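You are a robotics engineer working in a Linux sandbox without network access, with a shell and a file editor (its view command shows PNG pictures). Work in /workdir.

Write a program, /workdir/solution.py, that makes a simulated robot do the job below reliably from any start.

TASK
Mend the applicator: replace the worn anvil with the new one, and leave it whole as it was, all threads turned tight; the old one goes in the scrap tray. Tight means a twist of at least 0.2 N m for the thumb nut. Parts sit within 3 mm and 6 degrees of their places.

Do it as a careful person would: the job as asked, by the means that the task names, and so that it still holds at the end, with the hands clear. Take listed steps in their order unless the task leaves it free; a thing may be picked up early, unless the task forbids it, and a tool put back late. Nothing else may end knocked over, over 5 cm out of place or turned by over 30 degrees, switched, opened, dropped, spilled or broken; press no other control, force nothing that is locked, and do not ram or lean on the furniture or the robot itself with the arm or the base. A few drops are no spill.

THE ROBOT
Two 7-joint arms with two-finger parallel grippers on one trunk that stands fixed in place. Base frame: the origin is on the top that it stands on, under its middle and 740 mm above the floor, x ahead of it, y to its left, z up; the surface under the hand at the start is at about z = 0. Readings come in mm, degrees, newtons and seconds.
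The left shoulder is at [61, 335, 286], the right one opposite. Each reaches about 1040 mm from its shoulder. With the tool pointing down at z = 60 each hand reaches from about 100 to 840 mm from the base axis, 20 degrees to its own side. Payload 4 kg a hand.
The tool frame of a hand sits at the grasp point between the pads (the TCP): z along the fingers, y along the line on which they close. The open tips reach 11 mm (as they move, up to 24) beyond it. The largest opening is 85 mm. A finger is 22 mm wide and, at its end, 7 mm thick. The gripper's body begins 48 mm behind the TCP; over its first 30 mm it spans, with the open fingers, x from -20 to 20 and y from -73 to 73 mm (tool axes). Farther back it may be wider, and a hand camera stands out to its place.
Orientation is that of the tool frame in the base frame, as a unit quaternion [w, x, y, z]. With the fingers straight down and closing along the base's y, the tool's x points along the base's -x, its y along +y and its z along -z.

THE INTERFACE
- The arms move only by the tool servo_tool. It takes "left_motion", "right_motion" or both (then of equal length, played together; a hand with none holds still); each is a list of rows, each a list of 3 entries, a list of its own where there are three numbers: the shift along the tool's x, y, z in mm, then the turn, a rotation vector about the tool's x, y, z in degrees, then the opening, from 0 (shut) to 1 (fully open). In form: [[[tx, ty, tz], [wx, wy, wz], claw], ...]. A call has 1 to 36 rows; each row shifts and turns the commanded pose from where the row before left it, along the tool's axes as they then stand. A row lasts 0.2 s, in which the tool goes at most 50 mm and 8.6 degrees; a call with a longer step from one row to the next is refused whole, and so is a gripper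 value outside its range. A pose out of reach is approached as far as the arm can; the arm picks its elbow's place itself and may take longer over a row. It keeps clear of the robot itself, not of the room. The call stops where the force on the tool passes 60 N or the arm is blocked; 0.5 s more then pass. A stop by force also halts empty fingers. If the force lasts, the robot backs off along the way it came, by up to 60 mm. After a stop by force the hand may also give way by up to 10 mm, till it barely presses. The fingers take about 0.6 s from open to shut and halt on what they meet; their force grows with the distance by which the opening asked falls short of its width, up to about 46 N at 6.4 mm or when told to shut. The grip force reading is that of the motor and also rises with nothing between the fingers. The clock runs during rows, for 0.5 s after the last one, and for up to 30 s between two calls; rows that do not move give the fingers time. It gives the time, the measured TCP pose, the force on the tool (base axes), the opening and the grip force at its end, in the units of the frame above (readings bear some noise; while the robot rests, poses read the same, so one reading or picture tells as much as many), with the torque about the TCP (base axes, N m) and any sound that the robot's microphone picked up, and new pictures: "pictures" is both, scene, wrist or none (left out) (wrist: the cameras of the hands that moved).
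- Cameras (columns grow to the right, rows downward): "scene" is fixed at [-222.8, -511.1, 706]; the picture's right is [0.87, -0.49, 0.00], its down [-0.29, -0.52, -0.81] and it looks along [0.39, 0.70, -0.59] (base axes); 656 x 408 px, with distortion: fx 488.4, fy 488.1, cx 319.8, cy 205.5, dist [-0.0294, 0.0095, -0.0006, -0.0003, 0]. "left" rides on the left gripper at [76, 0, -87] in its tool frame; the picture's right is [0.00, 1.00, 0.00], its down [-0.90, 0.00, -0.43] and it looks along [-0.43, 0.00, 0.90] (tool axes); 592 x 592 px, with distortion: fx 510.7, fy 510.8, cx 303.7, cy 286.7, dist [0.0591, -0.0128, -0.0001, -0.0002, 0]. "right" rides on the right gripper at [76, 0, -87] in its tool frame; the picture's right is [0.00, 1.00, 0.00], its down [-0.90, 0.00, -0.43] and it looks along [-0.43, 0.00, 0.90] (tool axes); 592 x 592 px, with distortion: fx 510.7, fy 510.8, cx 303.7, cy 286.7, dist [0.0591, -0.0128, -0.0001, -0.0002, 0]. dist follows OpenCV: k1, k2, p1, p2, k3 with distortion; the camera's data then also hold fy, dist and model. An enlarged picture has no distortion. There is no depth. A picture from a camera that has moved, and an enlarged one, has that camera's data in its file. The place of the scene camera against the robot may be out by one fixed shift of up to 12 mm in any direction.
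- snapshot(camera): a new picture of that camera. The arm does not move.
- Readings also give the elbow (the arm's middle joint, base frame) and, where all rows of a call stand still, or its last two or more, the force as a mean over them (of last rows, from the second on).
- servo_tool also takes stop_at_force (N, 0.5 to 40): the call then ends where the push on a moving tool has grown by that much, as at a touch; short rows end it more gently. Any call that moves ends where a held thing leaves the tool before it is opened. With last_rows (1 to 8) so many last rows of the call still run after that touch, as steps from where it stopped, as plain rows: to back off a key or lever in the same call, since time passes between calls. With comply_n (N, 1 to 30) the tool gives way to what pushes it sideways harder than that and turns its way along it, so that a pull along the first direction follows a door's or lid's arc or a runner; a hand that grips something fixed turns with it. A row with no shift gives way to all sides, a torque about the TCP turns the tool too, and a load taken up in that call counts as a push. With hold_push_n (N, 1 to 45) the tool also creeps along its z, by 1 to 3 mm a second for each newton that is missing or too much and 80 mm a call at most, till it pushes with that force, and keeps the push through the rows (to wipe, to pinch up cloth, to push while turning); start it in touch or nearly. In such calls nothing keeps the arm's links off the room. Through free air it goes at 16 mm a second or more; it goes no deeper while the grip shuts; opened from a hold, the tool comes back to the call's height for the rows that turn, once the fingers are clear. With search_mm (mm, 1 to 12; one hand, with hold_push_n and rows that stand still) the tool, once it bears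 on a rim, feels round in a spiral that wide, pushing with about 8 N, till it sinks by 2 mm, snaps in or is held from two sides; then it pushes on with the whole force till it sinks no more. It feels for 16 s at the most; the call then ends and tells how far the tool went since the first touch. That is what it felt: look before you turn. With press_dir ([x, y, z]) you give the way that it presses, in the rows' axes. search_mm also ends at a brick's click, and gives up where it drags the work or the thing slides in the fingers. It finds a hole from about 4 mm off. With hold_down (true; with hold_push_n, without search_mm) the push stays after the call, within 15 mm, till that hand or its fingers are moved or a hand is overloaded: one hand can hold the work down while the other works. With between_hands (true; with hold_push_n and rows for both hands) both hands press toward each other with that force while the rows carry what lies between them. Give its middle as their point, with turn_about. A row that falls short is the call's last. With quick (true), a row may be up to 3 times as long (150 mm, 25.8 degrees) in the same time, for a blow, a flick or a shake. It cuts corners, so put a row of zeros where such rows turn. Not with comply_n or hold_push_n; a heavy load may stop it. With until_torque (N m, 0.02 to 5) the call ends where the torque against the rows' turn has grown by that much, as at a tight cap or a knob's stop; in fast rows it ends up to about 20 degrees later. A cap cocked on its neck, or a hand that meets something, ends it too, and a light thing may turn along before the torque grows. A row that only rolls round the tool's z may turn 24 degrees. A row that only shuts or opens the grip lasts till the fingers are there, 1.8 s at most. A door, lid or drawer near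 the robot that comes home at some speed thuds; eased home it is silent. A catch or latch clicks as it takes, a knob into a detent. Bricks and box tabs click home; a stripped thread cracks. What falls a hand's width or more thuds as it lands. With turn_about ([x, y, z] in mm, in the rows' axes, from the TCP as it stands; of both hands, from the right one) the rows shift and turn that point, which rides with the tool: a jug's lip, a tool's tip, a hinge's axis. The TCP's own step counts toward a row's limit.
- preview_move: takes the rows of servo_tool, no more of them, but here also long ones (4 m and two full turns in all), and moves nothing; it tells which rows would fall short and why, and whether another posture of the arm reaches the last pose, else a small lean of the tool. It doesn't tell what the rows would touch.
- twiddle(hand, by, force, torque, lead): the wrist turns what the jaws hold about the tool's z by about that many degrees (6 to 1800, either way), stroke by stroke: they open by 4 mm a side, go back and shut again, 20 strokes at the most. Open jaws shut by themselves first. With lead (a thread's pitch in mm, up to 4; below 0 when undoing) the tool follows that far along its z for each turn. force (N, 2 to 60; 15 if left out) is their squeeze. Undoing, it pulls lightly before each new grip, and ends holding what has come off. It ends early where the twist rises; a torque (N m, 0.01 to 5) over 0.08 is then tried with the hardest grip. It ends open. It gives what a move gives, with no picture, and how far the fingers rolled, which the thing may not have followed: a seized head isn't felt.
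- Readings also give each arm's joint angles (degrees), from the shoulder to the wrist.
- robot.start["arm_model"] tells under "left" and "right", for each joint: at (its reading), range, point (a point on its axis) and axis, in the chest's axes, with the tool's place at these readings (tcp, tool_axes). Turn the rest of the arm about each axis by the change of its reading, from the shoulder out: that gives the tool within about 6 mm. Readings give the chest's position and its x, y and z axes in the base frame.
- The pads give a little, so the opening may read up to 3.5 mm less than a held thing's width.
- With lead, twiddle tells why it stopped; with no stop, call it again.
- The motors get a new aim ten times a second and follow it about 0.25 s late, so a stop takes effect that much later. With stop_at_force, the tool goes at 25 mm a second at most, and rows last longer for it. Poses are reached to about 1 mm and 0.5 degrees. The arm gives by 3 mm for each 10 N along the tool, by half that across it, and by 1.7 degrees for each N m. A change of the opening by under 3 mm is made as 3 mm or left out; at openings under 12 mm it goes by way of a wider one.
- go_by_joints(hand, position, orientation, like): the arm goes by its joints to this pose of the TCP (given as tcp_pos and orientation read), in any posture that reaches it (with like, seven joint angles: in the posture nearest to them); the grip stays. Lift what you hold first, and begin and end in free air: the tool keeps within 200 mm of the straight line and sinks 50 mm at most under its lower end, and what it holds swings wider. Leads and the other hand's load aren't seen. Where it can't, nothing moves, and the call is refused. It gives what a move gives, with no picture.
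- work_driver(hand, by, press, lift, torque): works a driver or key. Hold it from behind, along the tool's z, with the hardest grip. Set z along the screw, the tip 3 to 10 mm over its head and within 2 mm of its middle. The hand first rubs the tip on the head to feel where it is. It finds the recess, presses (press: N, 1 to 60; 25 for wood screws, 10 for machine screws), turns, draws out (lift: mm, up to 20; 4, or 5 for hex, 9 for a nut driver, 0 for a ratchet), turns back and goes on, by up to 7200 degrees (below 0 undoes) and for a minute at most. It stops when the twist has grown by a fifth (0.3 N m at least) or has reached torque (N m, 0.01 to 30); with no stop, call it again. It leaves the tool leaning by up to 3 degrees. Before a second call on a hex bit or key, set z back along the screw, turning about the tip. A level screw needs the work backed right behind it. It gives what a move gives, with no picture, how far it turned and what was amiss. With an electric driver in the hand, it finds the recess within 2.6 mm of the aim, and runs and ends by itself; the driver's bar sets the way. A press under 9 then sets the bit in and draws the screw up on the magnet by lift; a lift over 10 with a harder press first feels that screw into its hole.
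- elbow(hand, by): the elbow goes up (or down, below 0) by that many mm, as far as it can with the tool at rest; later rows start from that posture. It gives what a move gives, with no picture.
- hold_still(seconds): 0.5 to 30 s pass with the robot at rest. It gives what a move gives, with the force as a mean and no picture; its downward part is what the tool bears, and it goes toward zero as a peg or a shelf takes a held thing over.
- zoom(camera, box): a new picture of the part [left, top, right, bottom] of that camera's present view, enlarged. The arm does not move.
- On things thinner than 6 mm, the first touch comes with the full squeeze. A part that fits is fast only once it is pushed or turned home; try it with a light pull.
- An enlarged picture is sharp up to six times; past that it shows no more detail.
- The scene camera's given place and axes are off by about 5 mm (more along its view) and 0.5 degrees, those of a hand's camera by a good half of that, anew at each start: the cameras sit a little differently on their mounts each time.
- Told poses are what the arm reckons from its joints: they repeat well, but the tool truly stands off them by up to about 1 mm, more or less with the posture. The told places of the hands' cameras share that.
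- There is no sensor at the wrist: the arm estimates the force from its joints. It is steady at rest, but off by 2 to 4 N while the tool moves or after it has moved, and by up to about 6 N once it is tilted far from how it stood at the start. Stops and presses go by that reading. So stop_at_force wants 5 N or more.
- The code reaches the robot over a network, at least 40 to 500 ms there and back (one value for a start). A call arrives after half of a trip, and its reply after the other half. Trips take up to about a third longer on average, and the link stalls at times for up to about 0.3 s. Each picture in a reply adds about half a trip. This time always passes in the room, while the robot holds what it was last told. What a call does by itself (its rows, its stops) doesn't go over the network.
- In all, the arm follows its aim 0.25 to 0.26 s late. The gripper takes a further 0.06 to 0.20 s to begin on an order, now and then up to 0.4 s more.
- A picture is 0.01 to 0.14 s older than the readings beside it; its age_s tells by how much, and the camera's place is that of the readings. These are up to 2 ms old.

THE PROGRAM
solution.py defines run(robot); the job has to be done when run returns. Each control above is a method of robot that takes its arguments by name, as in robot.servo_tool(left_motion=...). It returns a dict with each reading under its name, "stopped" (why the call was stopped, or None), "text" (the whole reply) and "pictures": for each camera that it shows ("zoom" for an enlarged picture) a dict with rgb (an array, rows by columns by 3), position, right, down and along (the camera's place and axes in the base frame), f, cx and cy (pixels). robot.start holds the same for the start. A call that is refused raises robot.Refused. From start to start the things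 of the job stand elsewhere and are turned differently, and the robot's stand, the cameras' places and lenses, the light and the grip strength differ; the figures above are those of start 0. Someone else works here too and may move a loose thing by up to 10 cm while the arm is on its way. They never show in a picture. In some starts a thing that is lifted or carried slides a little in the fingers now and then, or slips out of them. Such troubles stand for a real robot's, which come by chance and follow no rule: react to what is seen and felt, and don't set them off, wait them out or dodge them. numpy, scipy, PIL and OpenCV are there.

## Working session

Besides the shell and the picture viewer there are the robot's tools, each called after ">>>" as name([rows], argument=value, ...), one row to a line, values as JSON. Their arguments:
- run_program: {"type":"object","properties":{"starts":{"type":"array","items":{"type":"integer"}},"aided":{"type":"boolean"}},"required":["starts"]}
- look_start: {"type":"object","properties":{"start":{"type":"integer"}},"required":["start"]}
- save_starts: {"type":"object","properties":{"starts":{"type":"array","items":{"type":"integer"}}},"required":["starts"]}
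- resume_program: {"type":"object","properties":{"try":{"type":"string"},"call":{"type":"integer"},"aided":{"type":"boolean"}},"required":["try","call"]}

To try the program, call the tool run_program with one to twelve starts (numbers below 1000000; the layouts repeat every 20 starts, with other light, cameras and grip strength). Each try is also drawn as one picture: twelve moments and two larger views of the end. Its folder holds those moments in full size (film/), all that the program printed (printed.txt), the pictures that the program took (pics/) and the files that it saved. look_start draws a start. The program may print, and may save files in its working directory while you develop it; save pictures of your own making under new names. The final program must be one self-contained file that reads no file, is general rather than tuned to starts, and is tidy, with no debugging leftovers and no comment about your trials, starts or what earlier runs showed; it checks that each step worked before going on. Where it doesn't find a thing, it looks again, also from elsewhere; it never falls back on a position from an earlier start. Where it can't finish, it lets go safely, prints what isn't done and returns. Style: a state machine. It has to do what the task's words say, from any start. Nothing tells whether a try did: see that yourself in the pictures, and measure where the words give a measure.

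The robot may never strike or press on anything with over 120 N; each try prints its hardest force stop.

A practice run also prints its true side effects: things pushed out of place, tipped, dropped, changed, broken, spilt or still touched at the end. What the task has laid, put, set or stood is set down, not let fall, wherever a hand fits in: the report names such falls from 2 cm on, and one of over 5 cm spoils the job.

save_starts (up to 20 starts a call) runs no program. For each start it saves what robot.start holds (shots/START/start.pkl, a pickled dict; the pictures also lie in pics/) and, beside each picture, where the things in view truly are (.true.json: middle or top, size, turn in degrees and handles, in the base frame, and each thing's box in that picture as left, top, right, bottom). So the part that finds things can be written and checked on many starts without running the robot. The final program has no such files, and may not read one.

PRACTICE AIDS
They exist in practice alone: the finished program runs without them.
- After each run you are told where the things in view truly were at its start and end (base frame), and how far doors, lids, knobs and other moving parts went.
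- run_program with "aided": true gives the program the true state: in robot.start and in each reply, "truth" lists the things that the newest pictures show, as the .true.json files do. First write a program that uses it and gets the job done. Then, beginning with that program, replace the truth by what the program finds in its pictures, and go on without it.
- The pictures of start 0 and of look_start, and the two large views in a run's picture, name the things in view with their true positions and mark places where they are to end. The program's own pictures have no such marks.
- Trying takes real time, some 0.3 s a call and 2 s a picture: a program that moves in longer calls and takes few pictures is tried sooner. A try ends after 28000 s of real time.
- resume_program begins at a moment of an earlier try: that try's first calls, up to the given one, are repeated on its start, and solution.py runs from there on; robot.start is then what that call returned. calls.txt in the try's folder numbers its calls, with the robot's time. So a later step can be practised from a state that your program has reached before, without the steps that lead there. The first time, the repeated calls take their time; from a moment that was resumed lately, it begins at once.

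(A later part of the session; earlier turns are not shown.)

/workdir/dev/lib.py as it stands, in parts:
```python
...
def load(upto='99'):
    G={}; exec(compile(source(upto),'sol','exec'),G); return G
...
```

```bash
cd /workdir && cat dev/lib.py dev/base.py dev/c1.py dev/c3.py dev/layouts.py; cat solution.py | tail -80
```

```text
import glob,pickle,numpy as np,cv2,sys
np.set_printoptions(suppress=True,precision=2,linewidth=200)
def source(upto='99'): return '\n\n'.join(open(f).read() for f in sorted(glob.glob('/workdir/src/*.py')) if f.split('/')[-1][:2]<=upto)
def load(upto='99'):
    G={}; exec(compile(source(upto),'sol','exec'),G); return G
def rd(n):
    f=n if n.endswith('.pkl') else glob.glob('/workdir/runs/'+n.split('/')[0]+('_start0/' if '_' not in n.split('/')[0] else '/')+n.split('/')[1]+'.pkl')[0]
    r=pickle.load(open(f,'rb')); pic=r['pictures'].get('zoom') or r['pictures'].get('right')
    if pic is not None and np.any(pic.get('dist',0)):
        K=np.array([[pic['f'],0,pic['cx']],[0,pic['f'],pic['cy']],[0,0,1]]); K2=K.copy(); K2[0,0]=K2[1,1]=pic['f']*1.02
        m=cv2.initUndistortRectifyMap(K,np.array(pic['dist'],float),None,K2,(592,592),cv2.CV_32FC1)
        pic={**pic,'rgb':cv2.remap(np.ascontiguousarray(pic['rgb']),*m,cv2.INTER_CUBIC,borderMode=cv2.BORDER_REPLICATE),'f':K2[0,0],'dist':0}
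    return r,pic,r.get('last',r)
def tool(G,L):
    q=L['right_orientation']; return G['Pose'](L['right_tcp_pos'],G['Rotation'].from_quat([*q[1:],q[0]]).as_matrix())
def overlay(view,edges,k=1,gain=1.5):
    im=np.clip(view.raw[...,::-1]*gain,0,255).astype(np.uint8); im=cv2.resize(im,None,fx=k,fy=k,interpolation=cv2.INTER_CUBIC)
    for e in edges:
        g=np.maximum(.9,.22*e.scale)[:,None]*1.5; m=np.max(e.strengths*np.exp(-.5*(e.offsets/g)**2),1) if e.count else []
        for p,s in zip(e.pixels,m):
            q=np.round(((p+.5)*k-.5)*16).astype(int); cv2.circle(im,tuple(map(int,q)),12,(0,255,255) if s>.4 else (255,0,255),-1,cv2.LINE_AA,4)
    return im[::-1,::-1].copy()
def montage(ims,cols,out='/workdir/pics/m.png',size=None,labels=None):
    if size: ims=[cv2.resize(i,(size,size),interpolation=cv2.INTER_AREA) for i in ims]
    if labels:
        for i,l in zip(ims,labels): cv2.putText(i,str(l),(3,14),0,.45,(255,255,255),1,cv2.LINE_AA)
    ims=list(ims)+[np.zeros_like(ims[0])]*(-len(ims)%cols)
    cv2.imwrite(out,np.vstack([np.hstack(ims[i:i+cols]) for i in range(0,len(ims),cols)]))
import functools
@functools.lru_cache(None)
def _mount(folder):
    from scipy.spatial.transform import Rotation as Ro
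    ps,Rs=[],[]
    for f in sorted(glob.glob(folder+'/*.pkl'))[:30]:
        r,pic,L=rd(f)
        if pic is None or 'right_orientation' not in L: continue
        q=L['right_orientation']; R=Ro.from_quat([*q[1:],q[0]]).as_matrix()
        ps.append(R.T@(pic['position']-np.array(L['right_tcp_pos']))); Rs.append(R.T@np.c_[pic['right'],pic['down'],pic['along']])
    return np.mean(ps,0),Ro.from_matrix(np.array(Rs)).mean().as_matrix()
def mount(G,name):
    s=name.split('/')[0]; return G['Pose'](*_mount('/workdir/runs/'+(s if '_' in s else '008_start0')))
import numpy as np, cv2, pickle, time
from scipy.spatial.transform import Rotation as Rot
np.set_printoptions(suppress=True, precision=2, linewidth=200)
def log(*a):
    with open('log.txt', 'a') as f: print(*a, file=f)
def qR(q):
    return Rot.from_quat([q[1], q[2], q[3], q[0]]).as_matrix()
def Rq(R):
    x, y, z, w = Rot.from_matrix(R).as_quat()
    return [float(w), float(x), float(y), float(z)]
def Rz(a): return Rot.from_euler('z', a, degrees=True).as_matrix()
DOWN = np.diag([-1., 1, -1])
def down(yaw=0, lean=0):
    return Rz(yaw) @ DOWN @ Rot.from_euler('y', lean, degrees=True).as_matrix()

class Bot:
    def __init__(s, robot):
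        s.r = robot; s.last = robot.start; s.n = 0
        s.claw = {h: min(1, s.last[h + '_gripper_width'] / 85) for h in ('left', 'right')}
        s.cmd = {h: s.pose(h) for h in s.claw}
    def pose(s, h='right'):
        return np.array(s.last[h + '_tcp_pos']), qR(s.last[h + '_orientation'])
    def rows(s, h, p1, R1, claw=None, step=45, turn=8):
        p0, R0 = s.cmd[h]
        claw = s.claw[h] if claw is None else claw
        rv = Rot.from_matrix(R0.T @ R1).as_rotvec()
        n = max(1, int(np.ceil(max(np.linalg.norm(p1 - p0) / step, np.degrees(np.linalg.norm(rv)) / turn))))
        out = []; R = R0
        for i in range(n):
            out.append([list(map(float, R.T @ (p1 - p0) / n)), list(map(float, np.degrees(rv) / n)), float(claw)])
            R = R @ Rot.from_rotvec(rv / n).as_matrix()
        return out
    def show(s, tag, h='right'):
        q, Q = s.pose(h); L = s.last
        log(tag, q, 'yaw %.1f' % np.degrees(np.arctan2(-Q[1,0], -Q[0,0])), 'z', np.degrees(Q[:2,2]), 'F', L[h + '_wrist_force'], 'T', L[h + '_wrist_torque'], 'w', L[h + '_gripper_width'], L[h + '_finger_force'], 'j', np.round(L[h + '_joint angles']).astype(int), 'stop', L['stopped'], 't', L['time'])
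        extra = [l for l in L['text'].split('\n') if not l.startswith(('stopped in', 'left_', 'right_', 'time', 'chest', 'right joints', 'left joints'))]
        if extra: log('   TEXT', extra)
    def go(s, p=None, R=None, claw=None, h='right', step=45, turn=8, **kw):
        p0, R0 = s.cmd[h]
        p = p0 if p is None else np.array(p, float); R = R0 if R is None else R
        rows = s.rows(h, p, R, claw, step, turn)
        if claw is not None: s.claw[h] = claw
        for i in range(0, len(rows), 36):
            s.last = s.r.servo_tool(**{h + '_motion': rows[i:i + 36]}, **kw)
            if s.last['stopped']: break
        q, Q = s.pose(h)
        s.cmd[h] = (p, R)
        if s.last['stopped'] or np.linalg.norm(q - p) > 4: s.cmd[h] = (q, Q)
        s.show('go', h)
        if s.last['stopped'] and 'stop_at_force' not in kw or np.linalg.norm(q - p) > 8 and not s.last['stopped']: raise RuntimeError('stop')
        return s.last
    def by(s, d, h='right', **kw): return s.go(s.cmd[h][0] + np.array(d, float), h=h, **kw)
    def grip(s, w, h='right'): return s.go(claw=w / 85, h=h)
    def call(s, name, h='right', **kw):
        s.last = getattr(s.r, name)(**kw); s.cmd[h] = s.pose(h); s.show(f'{name} {kw}', h); return s.last
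    def truth(s, *names):
        r = s.r.snapshot(camera='right')
        for t in r.get('truth', []):
            if t['name'] in names: log('   TRUE', t['name'], t['centre'], t['yaw'], t['tilt'], t['foot_top_z'])
    def snap(s, name, cam='right'):
        r = s.r.snapshot(camera=cam); s.save(name, r); return r
    def zoom(s, name, box, cam='right'):
        r = s.r.zoom(camera=cam, box=[int(v) for v in box]); s.save(name, r); return r
    def zoomat(s, name, P, half, cam='right'):
        p, R = s.pose(cam); c = R.T @ (np.array(P, float) - p) - [76, 0, -87]
        z = c @ [-0.4314, 0, 0.9022]; u = 303.7 + 510.7 * c[1] / z; v = 286.7 + 510.7 * (c @ [-0.9022, 0, -0.4314]) / z
        k = min(295, max(50, 510 * half / z)); u = np.clip(u, k, 591 - k); v = np.clip(v, k, 591 - k)
        return s.zoom(name, [u - k, v - k, u + k, v + k], cam)
    def save(s, name, r):
        pickle.dump({**dict(r), 'last': {k: v for k, v in s.last.items() if k != 'pictures'}}, open(name + '.pkl', 'wb'))
        for c, p in r['pictures'].items():
            cv2.imwrite(f'{name}_{c}.png', p['rgb'][..., ::-1])
    def look_pose(s, target, dist, yaw, lean):
        R = down(yaw, lean)
        along = R @ np.array([-0.4314, 0, 0.9022])
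        return np.array(target) - dist * along - R @ np.array([76, 0, -87.]), R
    def view(s, name, T, dist, yaw, lean, half):
        p, R = s.look_pose(T, dist, yaw, lean)
        t = s.r.preview_move(right_motion=s.rows('right', p, R)[:36])['text']
        if 'every' not in t: log('SKIP', name, t); return
        s.go(p, R); s.go(); s.zoomat(name, T, half)
import sys; sys.path.insert(0,'/workdir/dev')
from lib import *; import layouts
G=load('40'); globals().update({k:v for k,v in G.items() if not k.startswith('__')})
def truth_scene(s):
    T=layouts.things(s%20); F=Pose([*T['applicator frame']['centre'][:2],0]); t=T['leaflet']; a=T['new anvil']
    return [Body(FRAME,F),Body(NEST,F),Body(WORN_ANVIL,F@Pose((-22,0,28))),Body(KEEPER,F@Pose((-22,0,40))),Body(GUIDE,F@Pose((-22,0,50))),Body(NUT,F@Pose((-22,54,58))),Body(NUT,F@Pose((-22,-54,58))),Body(RAM,F@Pose((28,0,46))),
      Body(TRAY,F.shifted([-20,-320,0])),Body(LEAFLET,Pose([*t['centre'][:2],0],rotation('z',t['yaw']+90))@Pose((-96.5,0,0))),Body(NEW_ANVIL,Pose([*a['centre'][:2],0],rotation('z',a['yaw']+90))),TRUNK]
def view_of(name,cam):
    r,pic,L=rd(name); v=View(pic,cam); v.near_bodies=[Body(fingers_shape(round(L['right_gripper_width'])),v.told@mount(G,name).inverse())]; return v
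def wire(v,bodies):
    im=np.clip(v.raw[...,::-1]*1.4,0,255).astype(np.uint8); g=np.stack(np.meshgrid(np.arange(592),np.arange(592)),-1).reshape(-1,2)
    dist,which,col,nrm=trace(bodies+v.near_bodies,v.pose.p,v.rays(g)); k=(which*50+np.round(nrm@[3,5,7]/3)).reshape(592,592)
    e=(k!=np.roll(k,1,0))|(k!=np.roll(k,1,1)); im[e]=(0,255,255); return im[::-1,::-1].copy()
def dirname(s): return f'{9+(s>31):03d}_start{s}'
if __name__=='__main__':
    ims=[]
    for s in (20,23):
        for n in('sC','sA','sB'): ims.append(wire(view_of(f'{dirname(s)}/{n}',Camera()),truth_scene(s)))
    montage(ims,3,size=500)
from c1 import *
import time
def yaw(P): return np.degrees(np.arctan2(P.R[1,0],P.R[0,0]))
for s in map(int,sys.argv[1:]):
    t0=time.time(); cam=Camera(); T=truth_scene(s); V=[view_of(f'{dirname(s)}/{n}',cam) for n in('sC','sA','sB')]; cam.balance(V)
    L=find_leaflet(V); g=Ground(V); t1=time.time(); known=[TRUNK,L]
    c=candidates(V,APPLICATOR,[Pose()],360,known,g); F=Body(APPLICATOR,c[0][1]); e0=F.pose.p-T[0].pose.p; sup=fit([c[0][2]],F,known,[4,4,2,.05,.05,4]); t2=time.time()
    C=[view_of(f'{dirname(s)}/{n}',cam) for n in('c0','c1','c2') if glob.glob(f'/workdir/runs/{dirname(s)}/{n}.pkl')]
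    sc=calibrate(C,F,view_of(f'{dirname(s)}/f26',cam)); t3=time.time()
    known+=[F,Body(NEST,F.pose)]; ct=candidates(V,TRAY,[Pose()],180,known,g); Tr=Body(TRAY,ct[0][1]); st=fit([ct[0][2]],Tr,known,[4,4,.5,.05,.05,4]); known.append(Tr)
    ca=candidates(V,NEW_ANVIL,[Pose()],180,known,g); t4=time.time()
    z=[]
    for n in('anvil_far','a0','a1','a2'):
        if not glob.glob(f'/workdir/runs/{dirname(s)}/{n}.pkl'): continue
        v=view_of(f'{dirname(s)}/{n}',cam); cz=candidates([v],NEW_ANVIL,[Pose()],180,known,g)
        if not cz: z.append('none'); continue
        b=Body(NEW_ANVIL,cz[0][1]); su=fit([v],b,known,[2,2,.5,.05,.05,5]); z.append('%.2f/%.2f/%.2f %s %.1f'%(cz[0][0],su,agreement([v],b,known),np.round((b.pose.p-T[10].pose.p-(F.pose.p-T[0].pose.p))[:2],1),wrapped(yaw(b.pose)-yaw(T[10].pose),180)))

    print(s,'%.2f'%sc,F.pose.p-T[0].pose.p,'%.2f'%yaw(F.pose),' '.join('%.2f:%.0f'%(x[0],np.linalg.norm(x[1].p-T[10].pose.p)) for x in ca[:4]),'|',' | '.join(z))
import json,glob,numpy as np,cv2
def things(s):
    T={}
    for f in glob.glob(f'/workdir/shots/{s}/pics/*.true.json'):
        for t in json.load(open(f))['things']:
            if 'centre' in t: T.setdefault(t['name'],t)
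    import pickle,os
    for n in ('sA','sB','sC'):
        f=f'/workdir/runs/{9+(s>11):03d}_start{s+20}/{n}.pkl'
        if os.path.exists(f):
            for t in pickle.load(open(f,'rb'))['truth']:
                if 'centre' in t: T.setdefault(t['name'],t)
    if 'applicator frame' not in T and 'scrap tray' in T: T['applicator frame']=dict(centre=list(np.array(T['scrap tray']['centre'])+[20,320,33]),yaw=-90,size=[160,110,90])
    if 'scrap tray' not in T: T['scrap tray']=dict(centre=list(np.array(T['applicator frame']['centre'])-[20,320,33]),yaw=-90,size=[150,120,40])
    return T
if __name__=='__main__':
    W=np.full((4*380,5*300,3),255,np.uint8)
    for s in range(20):
        T=things(s); im=np.full((380,300,3),255,np.uint8); k=0.4
        P=lambda x,y:(int((x+100)*k),int((500-y)*k))
        def rect(t,c,size=None):
            a=np.radians(t['yaw']); sx,sy=size or t['size'][:2]; u=np.array([np.cos(a),np.sin(a)]); v=np.array([-u[1],u[0]]); C=np.array(t['centre'][:2])
            cv2.polylines(im,[np.array([P(*(C+i*sx/2*u+j*sy/2*v)) for i,j in((1,1),(1,-1),(-1,-1),(-1,1))])],True,c,1)
        for n,c in(('applicator frame',(0,140,0)),('scrap tray',(0,0,255)),('leaflet',(0,0,0)),('new anvil',(255,0,0))):
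            if n in T: rect(T[n],c)
        rect(T['applicator frame'],(128,128,128),(215,165))
        for c,r in(((0,0),55),((60,330),46),((60,-330),46)): cv2.circle(im,P(*c),int(r*k),(0,0,0),1)
        cv2.circle(im,P(60,-330),int(320*k),(200,200,0),1); cv2.circle(im,P(60,-330),int(700*k),(200,200,0),1)
        cv2.putText(im,str(s),(5,15),0,.5,(0,0,0)); cv2.rectangle(im,(0,0),(299,379),(200,200,200))
        W[s//5*380:s//5*380+380,s%5*300:s%5*300+300]=im
        print(s,np.array(T['applicator frame']['centre'][:2]),T['leaflet']['centre'][:2],T['leaflet']['yaw'],T.get('new anvil',{}).get('centre'),T.get('new anvil',{}).get('yaw'))
    cv2.imwrite('/workdir/pics/m.png',W)
        return np.array(s.last[h + '_tcp_pos']), qR(s.last[h + '_orientation'])
    def rows(s, h, p1, R1, claw=None, step=45, turn=8):
        p0, R0 = s.cmd[h]
        claw = s.claw[h] if claw is None else claw
        rv = Rot.from_matrix(R0.T @ R1).as_rotvec()
        n = max(1, int(np.ceil(max(np.linalg.norm(p1 - p0) / step, np.degrees(np.linalg.norm(rv)) / turn))))
        out = []; R = R0
        for i in range(n):
            out.append([list(map(float, R.T @ (p1 - p0) / n)), list(map(float, np.degrees(rv) / n)), float(claw)])
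            R = R @ Rot.from_rotvec(rv / n).as_matrix()
        return out
    def show(s, tag, h='right'):
        q, Q = s.pose(h); L = s.last
        log(tag, q, 'yaw %.1f' % np.degrees(np.arctan2(-Q[1,0], -Q[0,0])), 'z', np.degrees(Q[:2,2]), 'F', L[h + '_wrist_force'], 'T', L[h + '_wrist_torque'], 'w', L[h + '_gripper_width'], L[h + '_finger_force'], 'j', np.round(L[h + '_joint angles']).astype(int), 'stop', L['stopped'], 't', L['time'])
        extra = [l for l in L['text'].split('\n') if not l.startswith(('stopped in', 'left_', 'right_', 'time', 'chest', 'right joints', 'left joints'))]
        if extra: log('   TEXT', extra)
    def go(s, p=None, R=None, claw=None, h='right', step=45, turn=8, **kw):
        p0, R0 = s.cmd[h]
        p = p0 if p is None else np.array(p, float); R = R0 if R is None else R
        rows = s.rows(h, p, R, claw, step, turn)
        if claw is not None: s.claw[h] = claw
        for i in range(0, len(rows), 36):
            s.last = s.r.servo_tool(**{h + '_motion': rows[i:i + 36]}, **kw)
            if s.last['stopped']: break
        q, Q = s.pose(h)
        s.cmd[h] = (p, R)
        if s.last['stopped'] or np.linalg.norm(q - p) > 4: s.cmd[h] = (q, Q)
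        s.show('go', h)
        if s.last['stopped'] and 'stop_at_force' not in kw or np.linalg.norm(q - p) > 8 and not s.last['stopped']: raise RuntimeError('stop')
        return s.last
    def by(s, d, h='right', **kw): return s.go(s.cmd[h][0] + np.array(d, float), h=h, **kw)
    def grip(s, w, h='right'): return s.go(claw=w / 85, h=h)
    def call(s, name, h='right', **kw):
        s.last = getattr(s.r, name)(**kw); s.cmd[h] = s.pose(h); s.show(f'{name} {kw}', h); return s.last
    def truth(s, *names):
        r = s.r.snapshot(camera='right')
        for t in r.get('truth', []):
            if t['name'] in names: log('   TRUE', t['name'], t['centre'], t['yaw'], t['tilt'], t['foot_top_z'])
    def snap(s, name, cam='right'):
        r = s.r.snapshot(camera=cam); s.save(name, r); return r
    def zoom(s, name, box, cam='right'):
        r = s.r.zoom(camera=cam, box=[int(v) for v in box]); s.save(name, r); return r
    def zoomat(s, name, P, half, cam='right'):
        p, R = s.pose(cam); c = R.T @ (np.array(P, float) - p) - [76, 0, -87]
        z = c @ [-0.4314, 0, 0.9022]; u = 303.7 + 510.7 * c[1] / z; v = 286.7 + 510.7 * (c @ [-0.9022, 0, -0.4314]) / z
        k = min(295, max(50, 510 * half / z)); u = np.clip(u, k, 591 - k); v = np.clip(v, k, 591 - k)
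        return s.zoom(name, [u - k, v - k, u + k, v + k], cam)
    def save(s, name, r):
        pickle.dump({**dict(r), 'last': {k: v for k, v in s.last.items() if k != 'pictures'}}, open(name + '.pkl', 'wb'))
        for c, p in r['pictures'].items():
            cv2.imwrite(f'{name}_{c}.png', p['rgb'][..., ::-1])
    def look_pose(s, target, dist, yaw, lean):
        R = down(yaw, lean)
        along = R @ np.array([-0.4314, 0, 0.9022])
        return np.array(target) - dist * along - R @ np.array([76, 0, -87.]), R
    def view(s, name, T, dist, yaw, lean, half):
        p, R = s.look_pose(T, dist, yaw, lean)
        t = s.r.preview_move(right_motion=s.rows('right', p, R)[:36])['text']
        if 'every' not in t: log('SKIP', name, t); return
        s.go(p, R); s.go(); s.zoomat(name, T, half)
def run(robot):
    b = Bot(robot)
    p = b.cmd['right'][0]
    b.go([p[0], p[1], 360])
    b.go([210, 90, 340], down(0)); b.go(); tr = b.snap('sC')['truth']
    b.go([210, 50, 340], down(-90)); b.go(); tr += b.snap('sA')['truth']
    b.go([200, 170, 340], down(-175)); b.go(); tr += b.snap('sB')['truth']
    F = np.array([t['centre'] for t in tr if t['name'] == 'applicator frame'][0]) * [1, 1, 0]
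    A = [t['centre'] for t in tr if t['name'] == 'new anvil']
    if A: b.zoomat('anvil_far', A[0], 45)
    b.view('c0', F + [0, 0, 55], 290, -180, 0, 110)
    b.view('c1', F + [0, 0, 55], 290, -100, 0, 110)
    b.view('c2', F + [0, 0, 55], 290, 10, 0, 110)
    b.go([200, 60, 300], down(-120), claw=26/85); b.go(); b.zoom('f26', [150, 280, 450, 580])
    b.grip(0); b.zoom('f0', [150, 280, 450, 580]); b.grip(85)
    if A:
        A = np.array(A[0])
        b.view('a0', A, 300, -175, 0, 40)
        b.view('a1', A, 300, -235, 0, 40)
        b.view('a2', A, 300, -125, 0, 40)
```

View /workdir/start0/pics/000_scene.png

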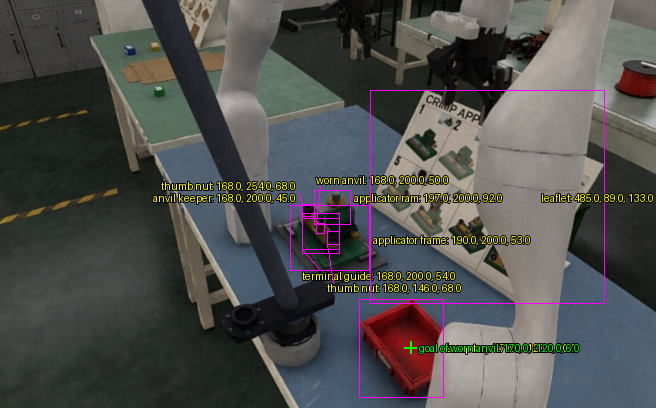

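View /workdir/pics/layouts.png

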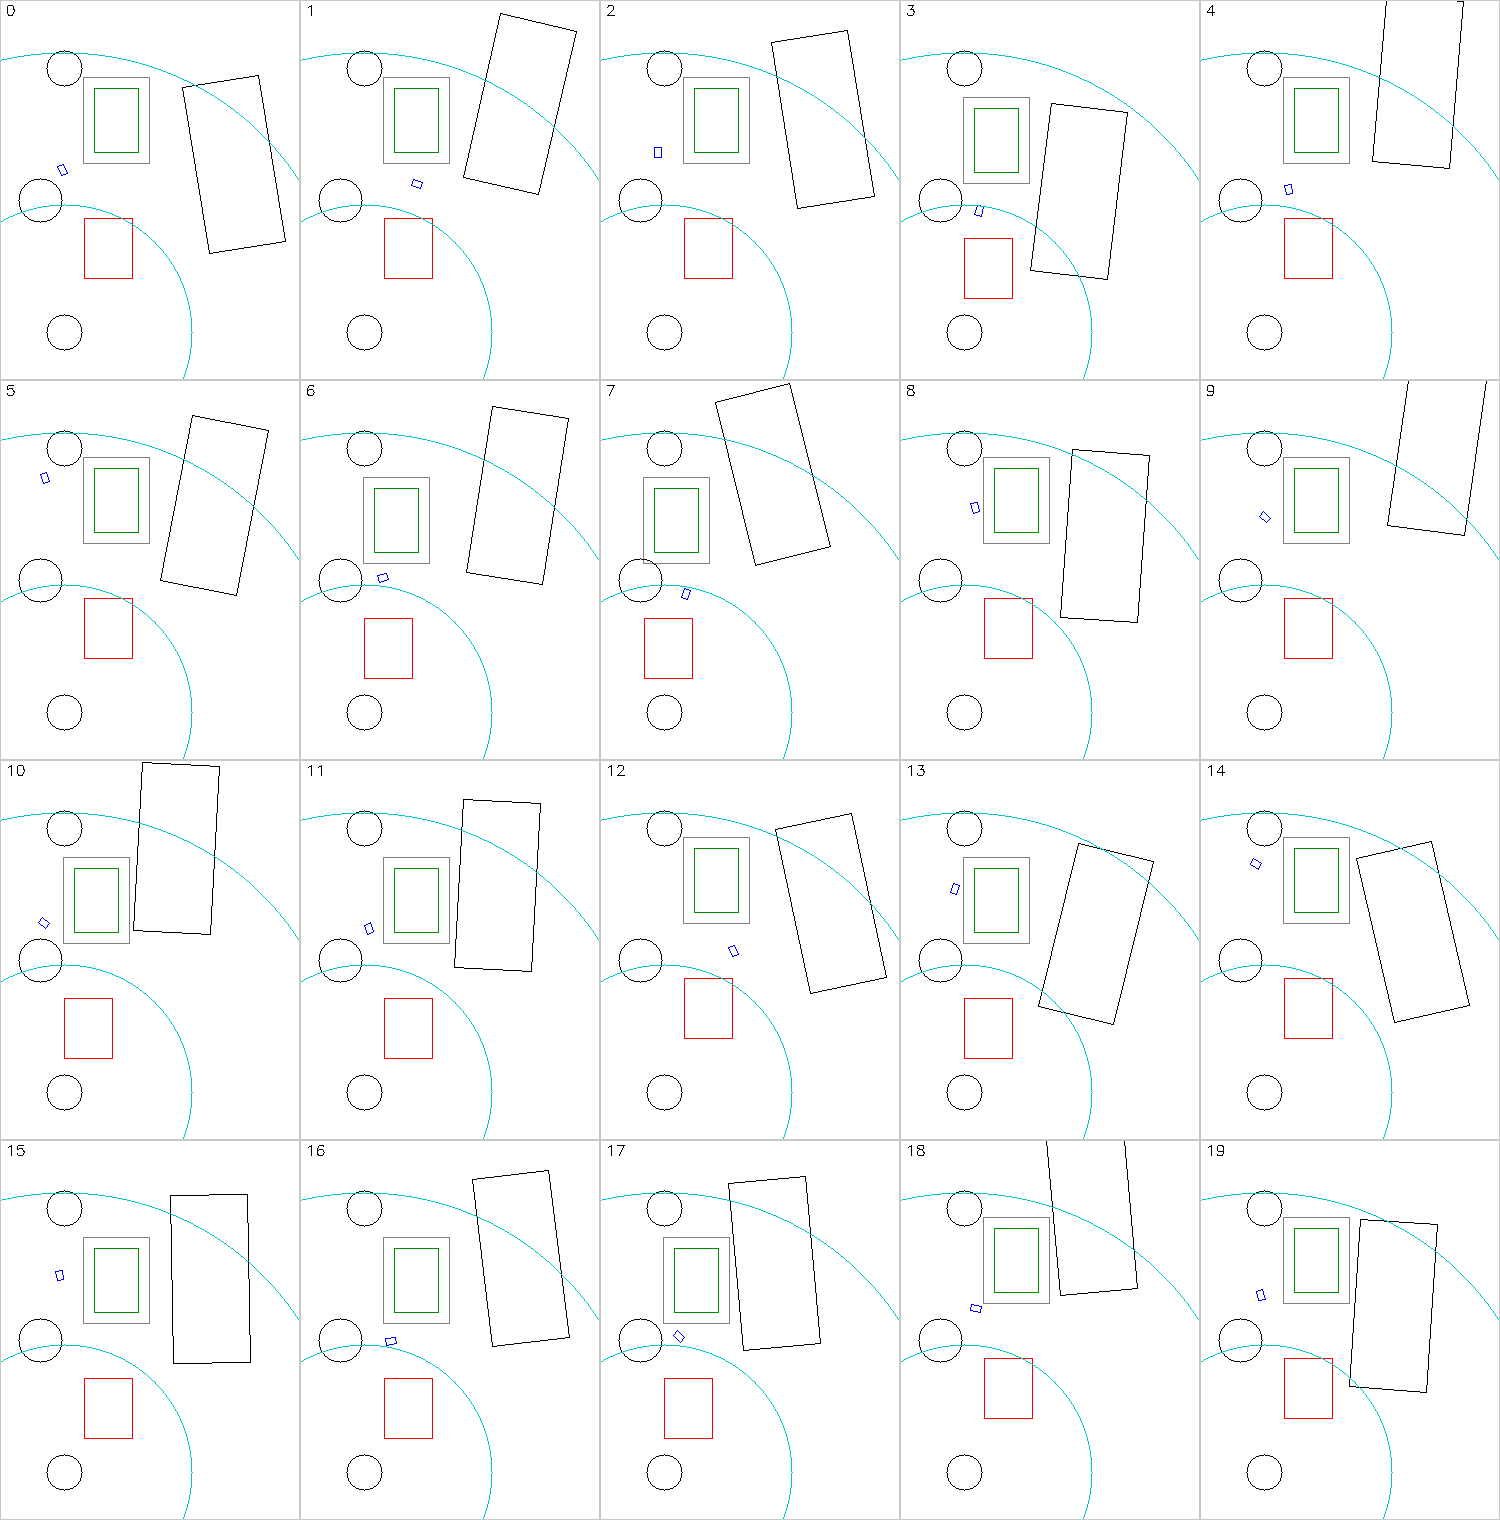

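```bash
cd /workdir && python dev/layouts.py; python -c "
import pickle,pprint
s=pickle.load(open('shots/0/start.pkl','rb'))
pprint.pprint(s['arm_model'],width=200,compact=True); print([k for k in s]); print(s['pictures']['right'].keys())
"; ls runs/008_start0 | head -80; cat runs/008_start0/log.txt | cut -c1-260 | head -60
```

```text
0 [190. 200.] [485.0, 89.0] -81.0 [56.0, 75.0, 22.0] -68.0
1 [190. 200.] [449.0, 239.0] -103.0 [193.0, 40.0, 22.0] -22.0
2 [190. 200.] [457.0, 202.0] -81.0 [45.0, 119.0, 22.0] 90.0
3 [140. 150.] [348.0, 21.0] -97.0 [98.0, -27.0, 22.0] -104.0
4 [190. 200.] [445.0, 296.0] -95.0 [122.0, 26.0, 22.0] -82.0
5 [190. 200.] [436.0, 186.0] -101.0 [12.0, 255.0, 22.0] -69.0
6 [140. 150.] [444.0, 212.0] -99.0 [107.0, 6.0, 22.0] 17.0
7 [ 90. 150.] [332.0, 264.0] -76.0 [114.0, -35.0, 22.0] -109.0
8 [190. 200.] [413.0, 109.0] -94.0 [88.0, 181.0, 22.0] -76.0
9 [190. 200.] [494.0, 332.0] -98.0 [62.0, 157.0, 22.0] -43.0
10 [140. 150.] [341.0, 279.0] -93.0 [10.0, 93.0, 22.0] -41.0
11 [190. 150.] [393.0, 187.0] -93.0 [73.0, 79.0, 22.0] -69.0
12 [190. 200.] [478.0, 141.0] -78.0 [234.0, 23.0, 22.0] -69.0
13 [140. 150.] [390.0, 65.0] -104.0 [38.0, 177.0, 22.0] 73.0
14 [190. 200.] [432.0, 70.0] -77.0 [40.0, 240.0, 22.0] -27.0
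15 [190. 150.] [427.0, 152.0] -89.0 [49.0, 161.0, 22.0] -81.0
16 [190. 150.] [452.0, 204.0] -83.0 [128.0, -3.0, 22.0] 9.0
17 [140. 150.] [336.0, 191.0] -85.0 [98.0, 9.0, 22.0] 136.0
18 [190. 200.] [380.0, 329.0] -85.0 [90.0, 79.0, 22.0] -12.0
19 [190. 200.] [384.0, 86.0] -94.0 [52.0, 112.0, 22.0] -76.0
{'left': {'at': [8.24, 13.55, 40.29, 91.72, -8.87, 77.97, -146.82],
          'axis': [[0.0, 0.0, -1.0], [0.1434, 0.9897, 0.0], [0.2319, -0.0336, 0.9722], [-0.5128, 0.845, 0.1515], [0.8193, 0.5344, -0.2078], [-0.5463, 0.8376, 0.0006], [0.0003, 0.0009, -1.0]],
          'point': [[60.0, 330.0, -128.3], [60.8, 335.3, 0.0], [110.5, 334.6, 204.6], [162.5, 322.1, 408.1], [336.5, 428.1, 363.8], [423.4, 484.6, 341.8], [423.6, 484.6, 174.4]],
          'range': [[-175.0, 175.0], [-126.0, 126.0], [-175.0, 175.0], [2.0, 145.0], [-175.0, 175.0], [-117.0, 117.0], [-175.0, 175.0]],
          'slides': [False, False, False, False, False, False, False],
          'tcp': [423.6, 484.7, 32.3],
          'tool_axes': [[-1.0, 0.0012, -0.0003], [0.0012, 1.0, 0.0009], [0.0003, 0.0009, -1.0]]},
 'right': {'at': [52.03, 24.99, 2.72, 66.34, -1.16, 88.66, 130.44],
           'axis': [[0.0, 0.0, 1.0], [-0.7884, 0.6152, 0.0], [-0.26, -0.3331, -0.9063], [-0.761, 0.6484, -0.02], [-0.6487, -0.7607, 0.0228], [-0.7609, 0.6489, 0.0002], [-0.0002, -0.0006, 1.0]],
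           'point': [[60.0, -330.0, -128.3], [64.2, -333.3, 0.0], [124.0, -267.1, 190.7], [173.8, -192.9, 381.3], [304.1, -30.2, 376.4], [372.7, 50.4, 374.0], [372.6, 50.7, 206.5]],
           'range': [[-175.0, 175.0], [-126.0, 126.0], [-175.0, 175.0], [2.0, 145.0], [-175.0, 175.0], [-117.0, 117.0], [-175.0, 175.0]],
           'slides': [False, False, False, False, False, False, False],
           'tcp': [372.7, 50.7, 64.5],
           'tool_axes': [[-1.0, 0.0003, -0.0002], [0.0003, 1.0, 0.0006], [0.0002, 0.0006, -1.0]]}}
['stopped', 'text', 'time', 'left_tcp_pos', 'left_orientation', 'left_wrist_force', 'left_wrist_torque', 'left_gripper_width', 'left_finger_force', 'left_joint angles', 'left_elbow', 'right_tcp_pos', 'right_orientation', 'right_wrist_force', 'right_wrist_torque', 'right_gripper_width', 'right_finger_force', 'right_joint angles', 'right_elbow', 'chest position', 'chest axes', 'pictures', 'arm_model']
dict_keys(['position', 'right', 'down', 'along', 'f', 'cx', 'cy', 'fy', 'dist', 'model', 'age_s', 'rgb'])
afterguide0.pkl
afterguide0_zoom.png
afterguide1.pkl
afterguide1_zoom.png
afterguide2.pkl
afterguide2_zoom.png
afterkeeper0.pkl
afterkeeper0_zoom.png
afterkeeper1.pkl
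afterkeeper1_zoom.png
afterkeeper2.pkl
afterkeeper2_zoom.png
anvil_pre.pkl
anvil_pre_zoom.png
anvil_up.pkl
anvil_up_zoom.png
anvilv0.pkl
anvilv0_zoom.png
anvilv1.pkl
anvilv1_zoom.png
anvilv2.pkl
anvilv2_zoom.png
calls.txt
empty0.pkl
empty0_zoom.png
empty1.pkl
empty1_zoom.png
empty2.pkl
empty2_zoom.png
empty3.pkl
empty3_zoom.png
empty4.pkl
empty4_zoom.png
empty5.pkl
empty5_zoom.png
film
film.png
guide_grip.pkl
guide_grip_zoom.png
guide_pre.pkl
guide_pre_zoom.png
guide_up.pkl
guide_up_zoom.png
guidev0.pkl
guidev0_zoom.png
guidev1.pkl
guidev1_zoom.png
guidev2.pkl
guidev2_zoom.png
keeper_grip.pkl
keeper_grip_zoom.png
keeper_pre.pkl
keeper_pre_zoom.png
keeper_up.pkl
keeper_up_zoom.png
newv.pkl
newv_zoom.png
nutsv.pkl
nutsv_zoom.png
pics
platesv0.pkl
platesv0_zoom.png
platesv1.pkl
platesv1_zoom.png
platesv2.pkl
platesv2_zoom.png
printed.txt
solution.pycat: runs/008_start0/log.txt: No such file or directory
```

```bash
cd /workdir && grep -v TEXT runs/009_start27/log.txt | awk 'NR%2==0' | sed -E 's/ F .* j / j /' | cut -c1-170; grep -v TEXT runs/008_start0/printed.txt | sed -E 's/ T \[[^]]*\]//' | cut -c1-200 | head -50; cat runs/007_start0/solution.py | sed -n '/^def run/,$p'
```

```text
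go [167.2 253.7  99.4] yaw -130.1 z [0.1  0.05] F [1.1, 0.8, -0.5] w 33.6 0.1 j [ 65  53 -30  69  27  64 -47] stop None t 221.4
go [167.3 253.6  99.3] yaw -130.1 z [0.1  0.05] F [1.1, 0.8, -0.5] w 33.6 0.2 j [ 65  53 -30  69  27  64 -47] stop None t 222.2
turn [169.1 253.5  99.5] yaw 125.1 z [-0.36 -0.2 ] F [0.2, 0.2, -0.3] w 33.6 0.0 j [ 102   56   50   71  -43   72 -107] stop None t 225.0
go [168.8 253.4  99.4] yaw 125.1 z [-0.46 -0.15] F [-1.6, -2.9, 0.1] w 25.6 21.7 j [ 102   57   50   71  -43   72 -107] stop None t 226.2
turn [168.6 254.9  99.9] yaw -104.5 z [-0.3  0.2] F [-2.0, 0.7, -0.6] w 25.6 20.7 j [ 58  58 -48  68  42  70 -30] stop None t 228.5
go [168.5 254.8  99.9] yaw -104.8 z [-0.48  0.06] F [-1.7, 4.2, 0.3] w 25.6 44.1 j [ 58  58 -48  68  41  70 -30] stop None t 229.6
go [169.4 254.3 114.1] yaw -105.0 z [-0.27 -0.21] F [0.4, -0.2, -0.4] w 25.6 44.0 j [ 58  57 -48  67  40  72 -29] stop None t 231.0
go [169.2 253.9 149.9] yaw -105.0 z [-0.27 -0.21] F [0.0, -1.0, -0.5] w 25.6 44.6 j [ 59  55 -48  64  39  76 -28] stop None t 231.9
go [201.   30.9 149.8] yaw -89.8 z [-0.08 -0.24] F [-0.7, 0.4, 0.1] w 25.6 44.4 j [ 28  37 -61 110  38  58 -16] stop None t 234.5
go [200.9  30.5  37.9] yaw -89.8 z [-0.08 -0.24] F [1.3, 0.2, 0.1] w 25.6 44.3 j [ 37  47 -48 116  53  42 -28] stop None t 235.9
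go [201.5  31.   33.8] yaw -89.8 z [-0.08 -0.24] F [-1.1, 0.4, 1.1] w 25.6 45.1 j [ 37  47 -47 116  54  42 -28] stop stopped in row 4 (right hand): the force on the tool changed by as much as was aske
go [201.5  30.9  33.7] yaw -89.8 z [-0.08 -0.24] F [-0.8, 0.6, 0.5] w 40.4 0.1 j [ 37  47 -47 116  54  42 -28] stop None t 238.6
go [201.4  30.4 133.8] yaw -89.9 z [-0.08 -0.08] F [0.8, -0.5, -0.1] w 40.4 0.0 j [ 29  38 -59 111  40  55 -18] stop None t 239.9
   TRUE thumb nut [201.0, 29.0, 11.0] 52.0 0 [0.0, 21.0]
   TRUE thumb nut [150.0, 30.0, 11.0] 117.0 0 [0.0, 21.0]
go [199.7  99.3 220.9] yaw -90.0 z [-0.24 -0.08] F [0.2, 0.2, -0.3] w 40.4 0.0 j [ 35  37 -61  91  34  72 -12] stop None t 241.5
go [175.4 182.8 206.3] yaw -90.2 z [-0.13 19.64] F [-0.1, -0.6, -0.9] w 40.4 0.1 j [ 36  36 -60 100  42  46 -22] stop None t 242.9
go [175.4 182.8 206.8] yaw -90.2 z [-0.13 19.79] F [0.1, 0.4, -0.6] w 40.4 0.0 j [ 35  36 -60 100  42  45 -21] stop None t 243.8
go [197.6 226.5 202.8] yaw -129.9 z [-0.09  0.46] F [-0.3, 0.5, 0.2] w 40.4 0.1 j [ 56  47 -44  66  31  77 -46] stop None t 246.3
go [197.8 226.3 203.1] yaw -129.9 z [-0.03  0.62] F [-0.3, 0.5, 0.1] w 40.4 0.0 j [ 56  47 -44  66  31  77 -46] stop None t 247.2
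go [140.9 186.9 202.5] yaw 19.8 z [-0.17  0.32] F [0.1, 1.4, 0.4] w 40.4 0.0 j [ 47  56 -77  78  54  86  80] stop None t 252.2
go [140.8 186.6 203.7] yaw 19.8 z [-0.17  0.32] F [0.1, -0.5, 1.0] w 40.4 0.1 j [ 47  56 -77  78  54  86  80] stop None t 253.1
go [199.6 118.7 199.8] yaw -90.2 z [-0.08  0.08] F [0.4, 0.0, 0.4] w 40.4 0.0 j [ 39  39 -57  90  34  70 -12] stop None t 257.0
go [167.5 160.3 160.3] yaw -90.2 z [-0.08  0.08] F [0.1, -1.2, -0.1] w 40.4 0.0 j [ 48  45 -53  87  37  67 -18] stop None t 258.9
go [167.3 160.1  94.7] yaw -90.2 z [-0.08  0.08] F [0.9, 0.5, 1.0] w 40.4 0.1 j [ 50  50 -49  91  42  59 -22] stop None t 259.9
go [166.9 160.3  74.4] yaw -90.2 z [-0.08  0.08] F [-0.3, -0.6, 0.5] w 40.4 0.1 j [ 50  51 -48  92  44  57 -22] stop None t 261.4
go [167.1 160.3  74.8] yaw -90.2 z [-0.08  0.08] F [-0.1, -0.6, 0.3] w 32.0 46.2 j [ 50  51 -48  92  44  57 -22] stop None t 263.0
go [167.1 160.3 115.1] yaw -90.2 z [-0.16  0.  ] F [0.3, 0.6, -2.3] w 32.0 45.8 j [ 49  49 -51  90  41  62 -21] stop None t 265.6
   TRUE terminal guide [168.0, 200.0, 94.0] -90.0 0 [90.0, 98.0]
go [167.1 160.6 144.3] yaw -90.2 z [-0.08 -0.08] F [0.5, -0.5, -1.9] w 32.0 45.7 j [ 48  46 -52  88  39  66 -19] stop None t 267.8
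go [268.5 -10.4 143.5] yaw -90.2 z [-0.08 -0.08] F [0.2, -1.1, -0.9] w 32.0 46.0 j [ 17  36 -59 111  37  55  -4] stop None t 269.7
go [267.8  -8.9  30.6] yaw -90.2 z [0.   0.16] F [0.7, -0.2, -1.3] w 32.0 46.7 j [ 27  46 -44 118  53  39 -17] stop None t 270.9
go [268.5  -9.2  26.6] yaw -90.0 z [-0.16  0.81] F [-0.3, -0.6, 0.4] w 32.0 45.8 j [ 26  47 -45 118  55  38 -18] stop stopped in row 4 (right hand): the force on the tool changed by as much as was ask
   TRUE terminal guide [269.0, 31.0, 8.0] -90.0 4 [0.0, 17.0]
go [268.3  -9.7  26.7] yaw -90.2 z [-0.4   0.24] F [-1.0, 0.5, -0.9] w 45.2 0.1 j [ 26  47 -45 118  54  39 -18] stop None t 273.8
go [268.3  -8.5 147. ] yaw -90.2 z [-0.24  0.41] F [0.2, -0.1, -0.2] w 45.2 0.1 j [ 16  36 -60 111  37  55  -4] stop None t 275.1
   TRUE terminal guide [269.0, 31.0, 8.0] -90.0 4 [0.0, 17.0]
go [199.3 102.4 219.4] yaw -90.2 z [0. 0.] F [0.3, 0.2, -0.4] w 45.2 0.1 j [ 36  37 -59  91  33  72 -12] stop None t 276.9
go [175.9 184.6 188.9] yaw -90.3 z [-0.04 18.62] F [0.0, 0.7, 0.3] w 45.2 0.1 j [ 38  37 -56 100  42  44 -21] stop None t 278.3
go [175.8 184.7 189.2] yaw -90.3 z [ 0.05 18.86] F [0.1, 0.0, 0.1] w 45.2 0.1 j [ 38  36 -56 100  42  44 -21] stop None t 279.2
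go [195.9 226.5 186. ] yaw -130.5 z [-0.18 -0.71] F [-0.2, -0.5, 0.6] w 45.2 0.1 j [ 57  48 -42  66  30  76 -46] stop None t 281.8
go [195.9 226.3 186.1] yaw -130.3 z [-0.18 -0.71] F [-0.3, -0.6, 0.5] w 45.2 0.1 j [ 57  48 -42  67  30  76 -46] stop None t 282.6
go [145.4 191.6 186.9] yaw 19.7 z [ 0.12 -0.68] F [0.9, -0.3, 0.0] w 45.2 0.0 j [ 48  57 -74  77  54  85  81] stop None t 287.6
go [145.2 192.  186.9] yaw 19.6 z [ 0.1  -0.56] F [0.8, -0.2, -0.3] w 45.2 0.0 j [ 48  57 -74  77  54  85  81] stop None t 288.5
go [199.6 122.1 198.2] yaw -90.5 z [-0.16 -0.49] F [0.1, -0.8, -0.9] w 45.2 0.0 j [ 41  39 -54  89  33  70 -11] stop None t 292.3
go [168.5 163.1 158.9] yaw -90.4 z [-0.16 -0.49] F [0.7, -0.8, 0.3] w 40.4 0.0 j [ 49  45 -51  85  37  68 -17] stop None t 294.1
go [168.  162.9  82.5] yaw -90.4 z [-0.08 -0.57] F [-0.1, 0.7, -0.1] w 40.4 0.1 j [ 51  50 -46  90  41  58 -21] stop None t 295.3
go [168.4 162.4  78.6] yaw -90.4 z [-0.16 -0.49] F [0.0, -0.8, 0.3] w 40.4 0.0 j [ 51  51 -46  91  41  57 -21] stop stopped in row 3 (right hand): the force on the tool changed by as much as was asked
go [168.6 162.4  78.5] yaw -90.4 z [-0.16 -0.49] F [0.3, 0.1, 0.0] w 0.0 33.2 j [ 51  51 -46  91  41  57 -21] stop None t 298.2
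go [168.3 162.6 117.8] yaw -90.4 z [-0.16 -0.49] F [0.0, 0.0, 0.1] w 0.0 33.2 j [ 51  48 -48  88  38  62 -18] stop None t 301.6
def run(robot):
    b = Bot(robot); t0 = time.time()
    F = np.array([190., 200, 0])
    b.go(F + [17, 0, 300], down(-90), claw=40/85)
    b.go(F + [17, 0, 142])
    b.grip(0); b.zoom('ram_grip', [50, 50, 550, 550])
    b.by([0, 0, 65], step=20); b.truth('applicator ram')
    b.zoom('ram_up', [50, 50, 550, 550])
    Rl = Rz(-90) @ Rax('y', -32) @ down(-90)
    b.go([270, 0, 200], down(-180), step=40)
    b.go([300, -130, 150], Rl, step=40)
    b.go([300, -130, 86], step=30)
    b.by([0, 0, -15], stop_at_force=6, step=3)
    b.truth('applicator ram')
    b.grip(45); b.by(-40 * Rl[:, 2]); b.truth('applicator ram')
    b.go([270, 0, 190], down(-130))
    for k, (dy, park) in enumerate([(-54, [150, 30]), (54, [200, 30])]):
        N = F + [-22, dy, 0]
        b.go(b.cmd['right'][0] * [1, 1, 0] + [0, 0, 170], down(-130)); b.yaw = -130
        b.go(N + [0, 0, 170], claw=34/85)
        b.go(N + [0, 0, 91])
        for sgn in (1, -1):
            print(robot.preview_move(right_motion=[[[0, 0, 0], [0, 0, 10 * sgn], 0.4]] * 20)['text'])
        lo, hi = (-235, 25) if k == 0 else (-235, -105)
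        turn_to(b, lo)
        n = int(np.ceil((hi - lo) / 24)); a = (hi - lo) / n; done = 0
        while done < 5.9 * 360:
            c = 22 / 85; o = 33 / 85
            rows = [[[0, 0, 0], [0, 0, 0], c]] + [[[0, 0, 0], [0, 0, -a], c]] * n + [[[0, 0, 0], [0, 0, 0], o]] + [[[0, 0, -1.25 * (hi - lo) / 360], [0, 0, 0], o]] + [[[0, 0, 0], [0, 0, a], o]] * n
            b.last = robot.servo_tool(right_motion=rows); b.show('stroke'); done += hi - lo
            if b.last['stopped']: return
            b.cmd['right'] = (b.cmd['right'][0] + [0, 0, 1.25 * (hi - lo) / 360], b.cmd['right'][1])
            if k == 0: b.truth('thumb nut')
        b.truth('thumb nut')
        turn_to(b, -130)
        b.grip(0); r = b.by([0, 0, 15], stop_at_force=10, step=5)
        b.zoom(f'nut_up{k}', [150, 150, 450, 450]); b.truth('thumb nut')
        if r['stopped']: return
        b.go(N + [0, 0, 150]); b.go(park + [150], down(-90), step=40); b.go(park + [38]); b.by([0, 0, -10], stop_at_force=6, step=3)
        b.grip(40); b.by([0, 0, 100]); b.truth('thumb nut')
        print('real', time.time() - t0)
    b.go([200, 100, 220])
    for i, (yaw, lean) in enumerate([(-90, 20), (-130, 0), (20, 0)]):
        b.view(f'guidev{i}', F + [-15, 0, 55], 260, yaw, lean, 85)
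    for name, tn, z, park in (('guide', 'terminal guide', 50, [270, -8]), ('keeper', 'anvil keeper', 40, [330, -8])):
        G = F + [-22, -38, 0]
        b.go([200, 120, 200], down(-90))
        b.go(G + [0, 0, 160], claw=40/85)
        b.go(G + [0, 0, z + 44]); b.by([0, 0, -19.5], stop_at_force=8, step=5)
        b.zoom(name + '_pre', [0, 0, 591, 591])
        b.grip(0); b.zoom(name + '_grip', [0, 0, 591, 591])
        r = b.by([0, 0, 40], step=8, stop_at_force=12); b.truth(tn); b.zoom(name + '_up', [0, 0, 591, 591])
        if r['stopped']: return
        b.go(G + [0, 0, 145]); b.go(park + [145], step=40); b.go(park + [32]); b.by([0, 0, -15], stop_at_force=6, step=3); b.truth(tn)
        b.grip(45); b.by([0, 0, 120]); b.truth(tn)
        b.go([200, 100, 220])
        for i, (yaw, lean) in enumerate([(-90, 20), (-130, 0), (20, 0)]):
            b.view(f'after{name}{i}', F + [-15, 0, 50], 250, yaw, lean, 85)
    b.go(F + [-22, 0, 180], down(0), claw=30/85)
    b.go(F + [-22, 0, 72]); b.zoom('anvil_pre', [100, 100, 500, 500]); b.grip(0); b.by([0, 0, 30], step=8, stop_at_force=12); b.zoom('anvil_up', [100, 100, 500, 500]); b.truth('worn anvil')
    b.by([0, 0, 70]); b.go([200, -15, 150], down(-90)); b.go([200, -15, 50]); b.by([0, 0, -15], stop_at_force=6, step=3); b.grip(40); b.by([0, 0, 120]); b.truth('worn anvil')
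    for i, (yaw, lean) in enumerate([(-90, 0), (-150, -20), (-30, -20)]):
        b.view(f'anvilv{i}', [200, -15, 20], 220, yaw, lean, 35)
    b.go([250, 0, 200], down(-90))
    for i, (yaw, lean) in enumerate([(-90, 10), (-130, 0), (-30, -10)]):
        b.view(f'platesv{i}', [300, 30, 5], 260, yaw, lean, 80)
    b.view('nutsv', [175, 30, 10], 240, -90, -10, 45)
    b.go([220, 100, 220], down(-90))
    for i, (yaw, lean) in enumerate([(-90, 20), (-130, 0), (-180, 10), (-90, 0), (20, 0), (40, -30)]):
        b.view(f'empty{i}', F + [-5, 0, 55], 250, yaw, lean, 85)
    print('real', time.time() - t0)grep: runs/009_start27/log.txt: No such file or directory
```

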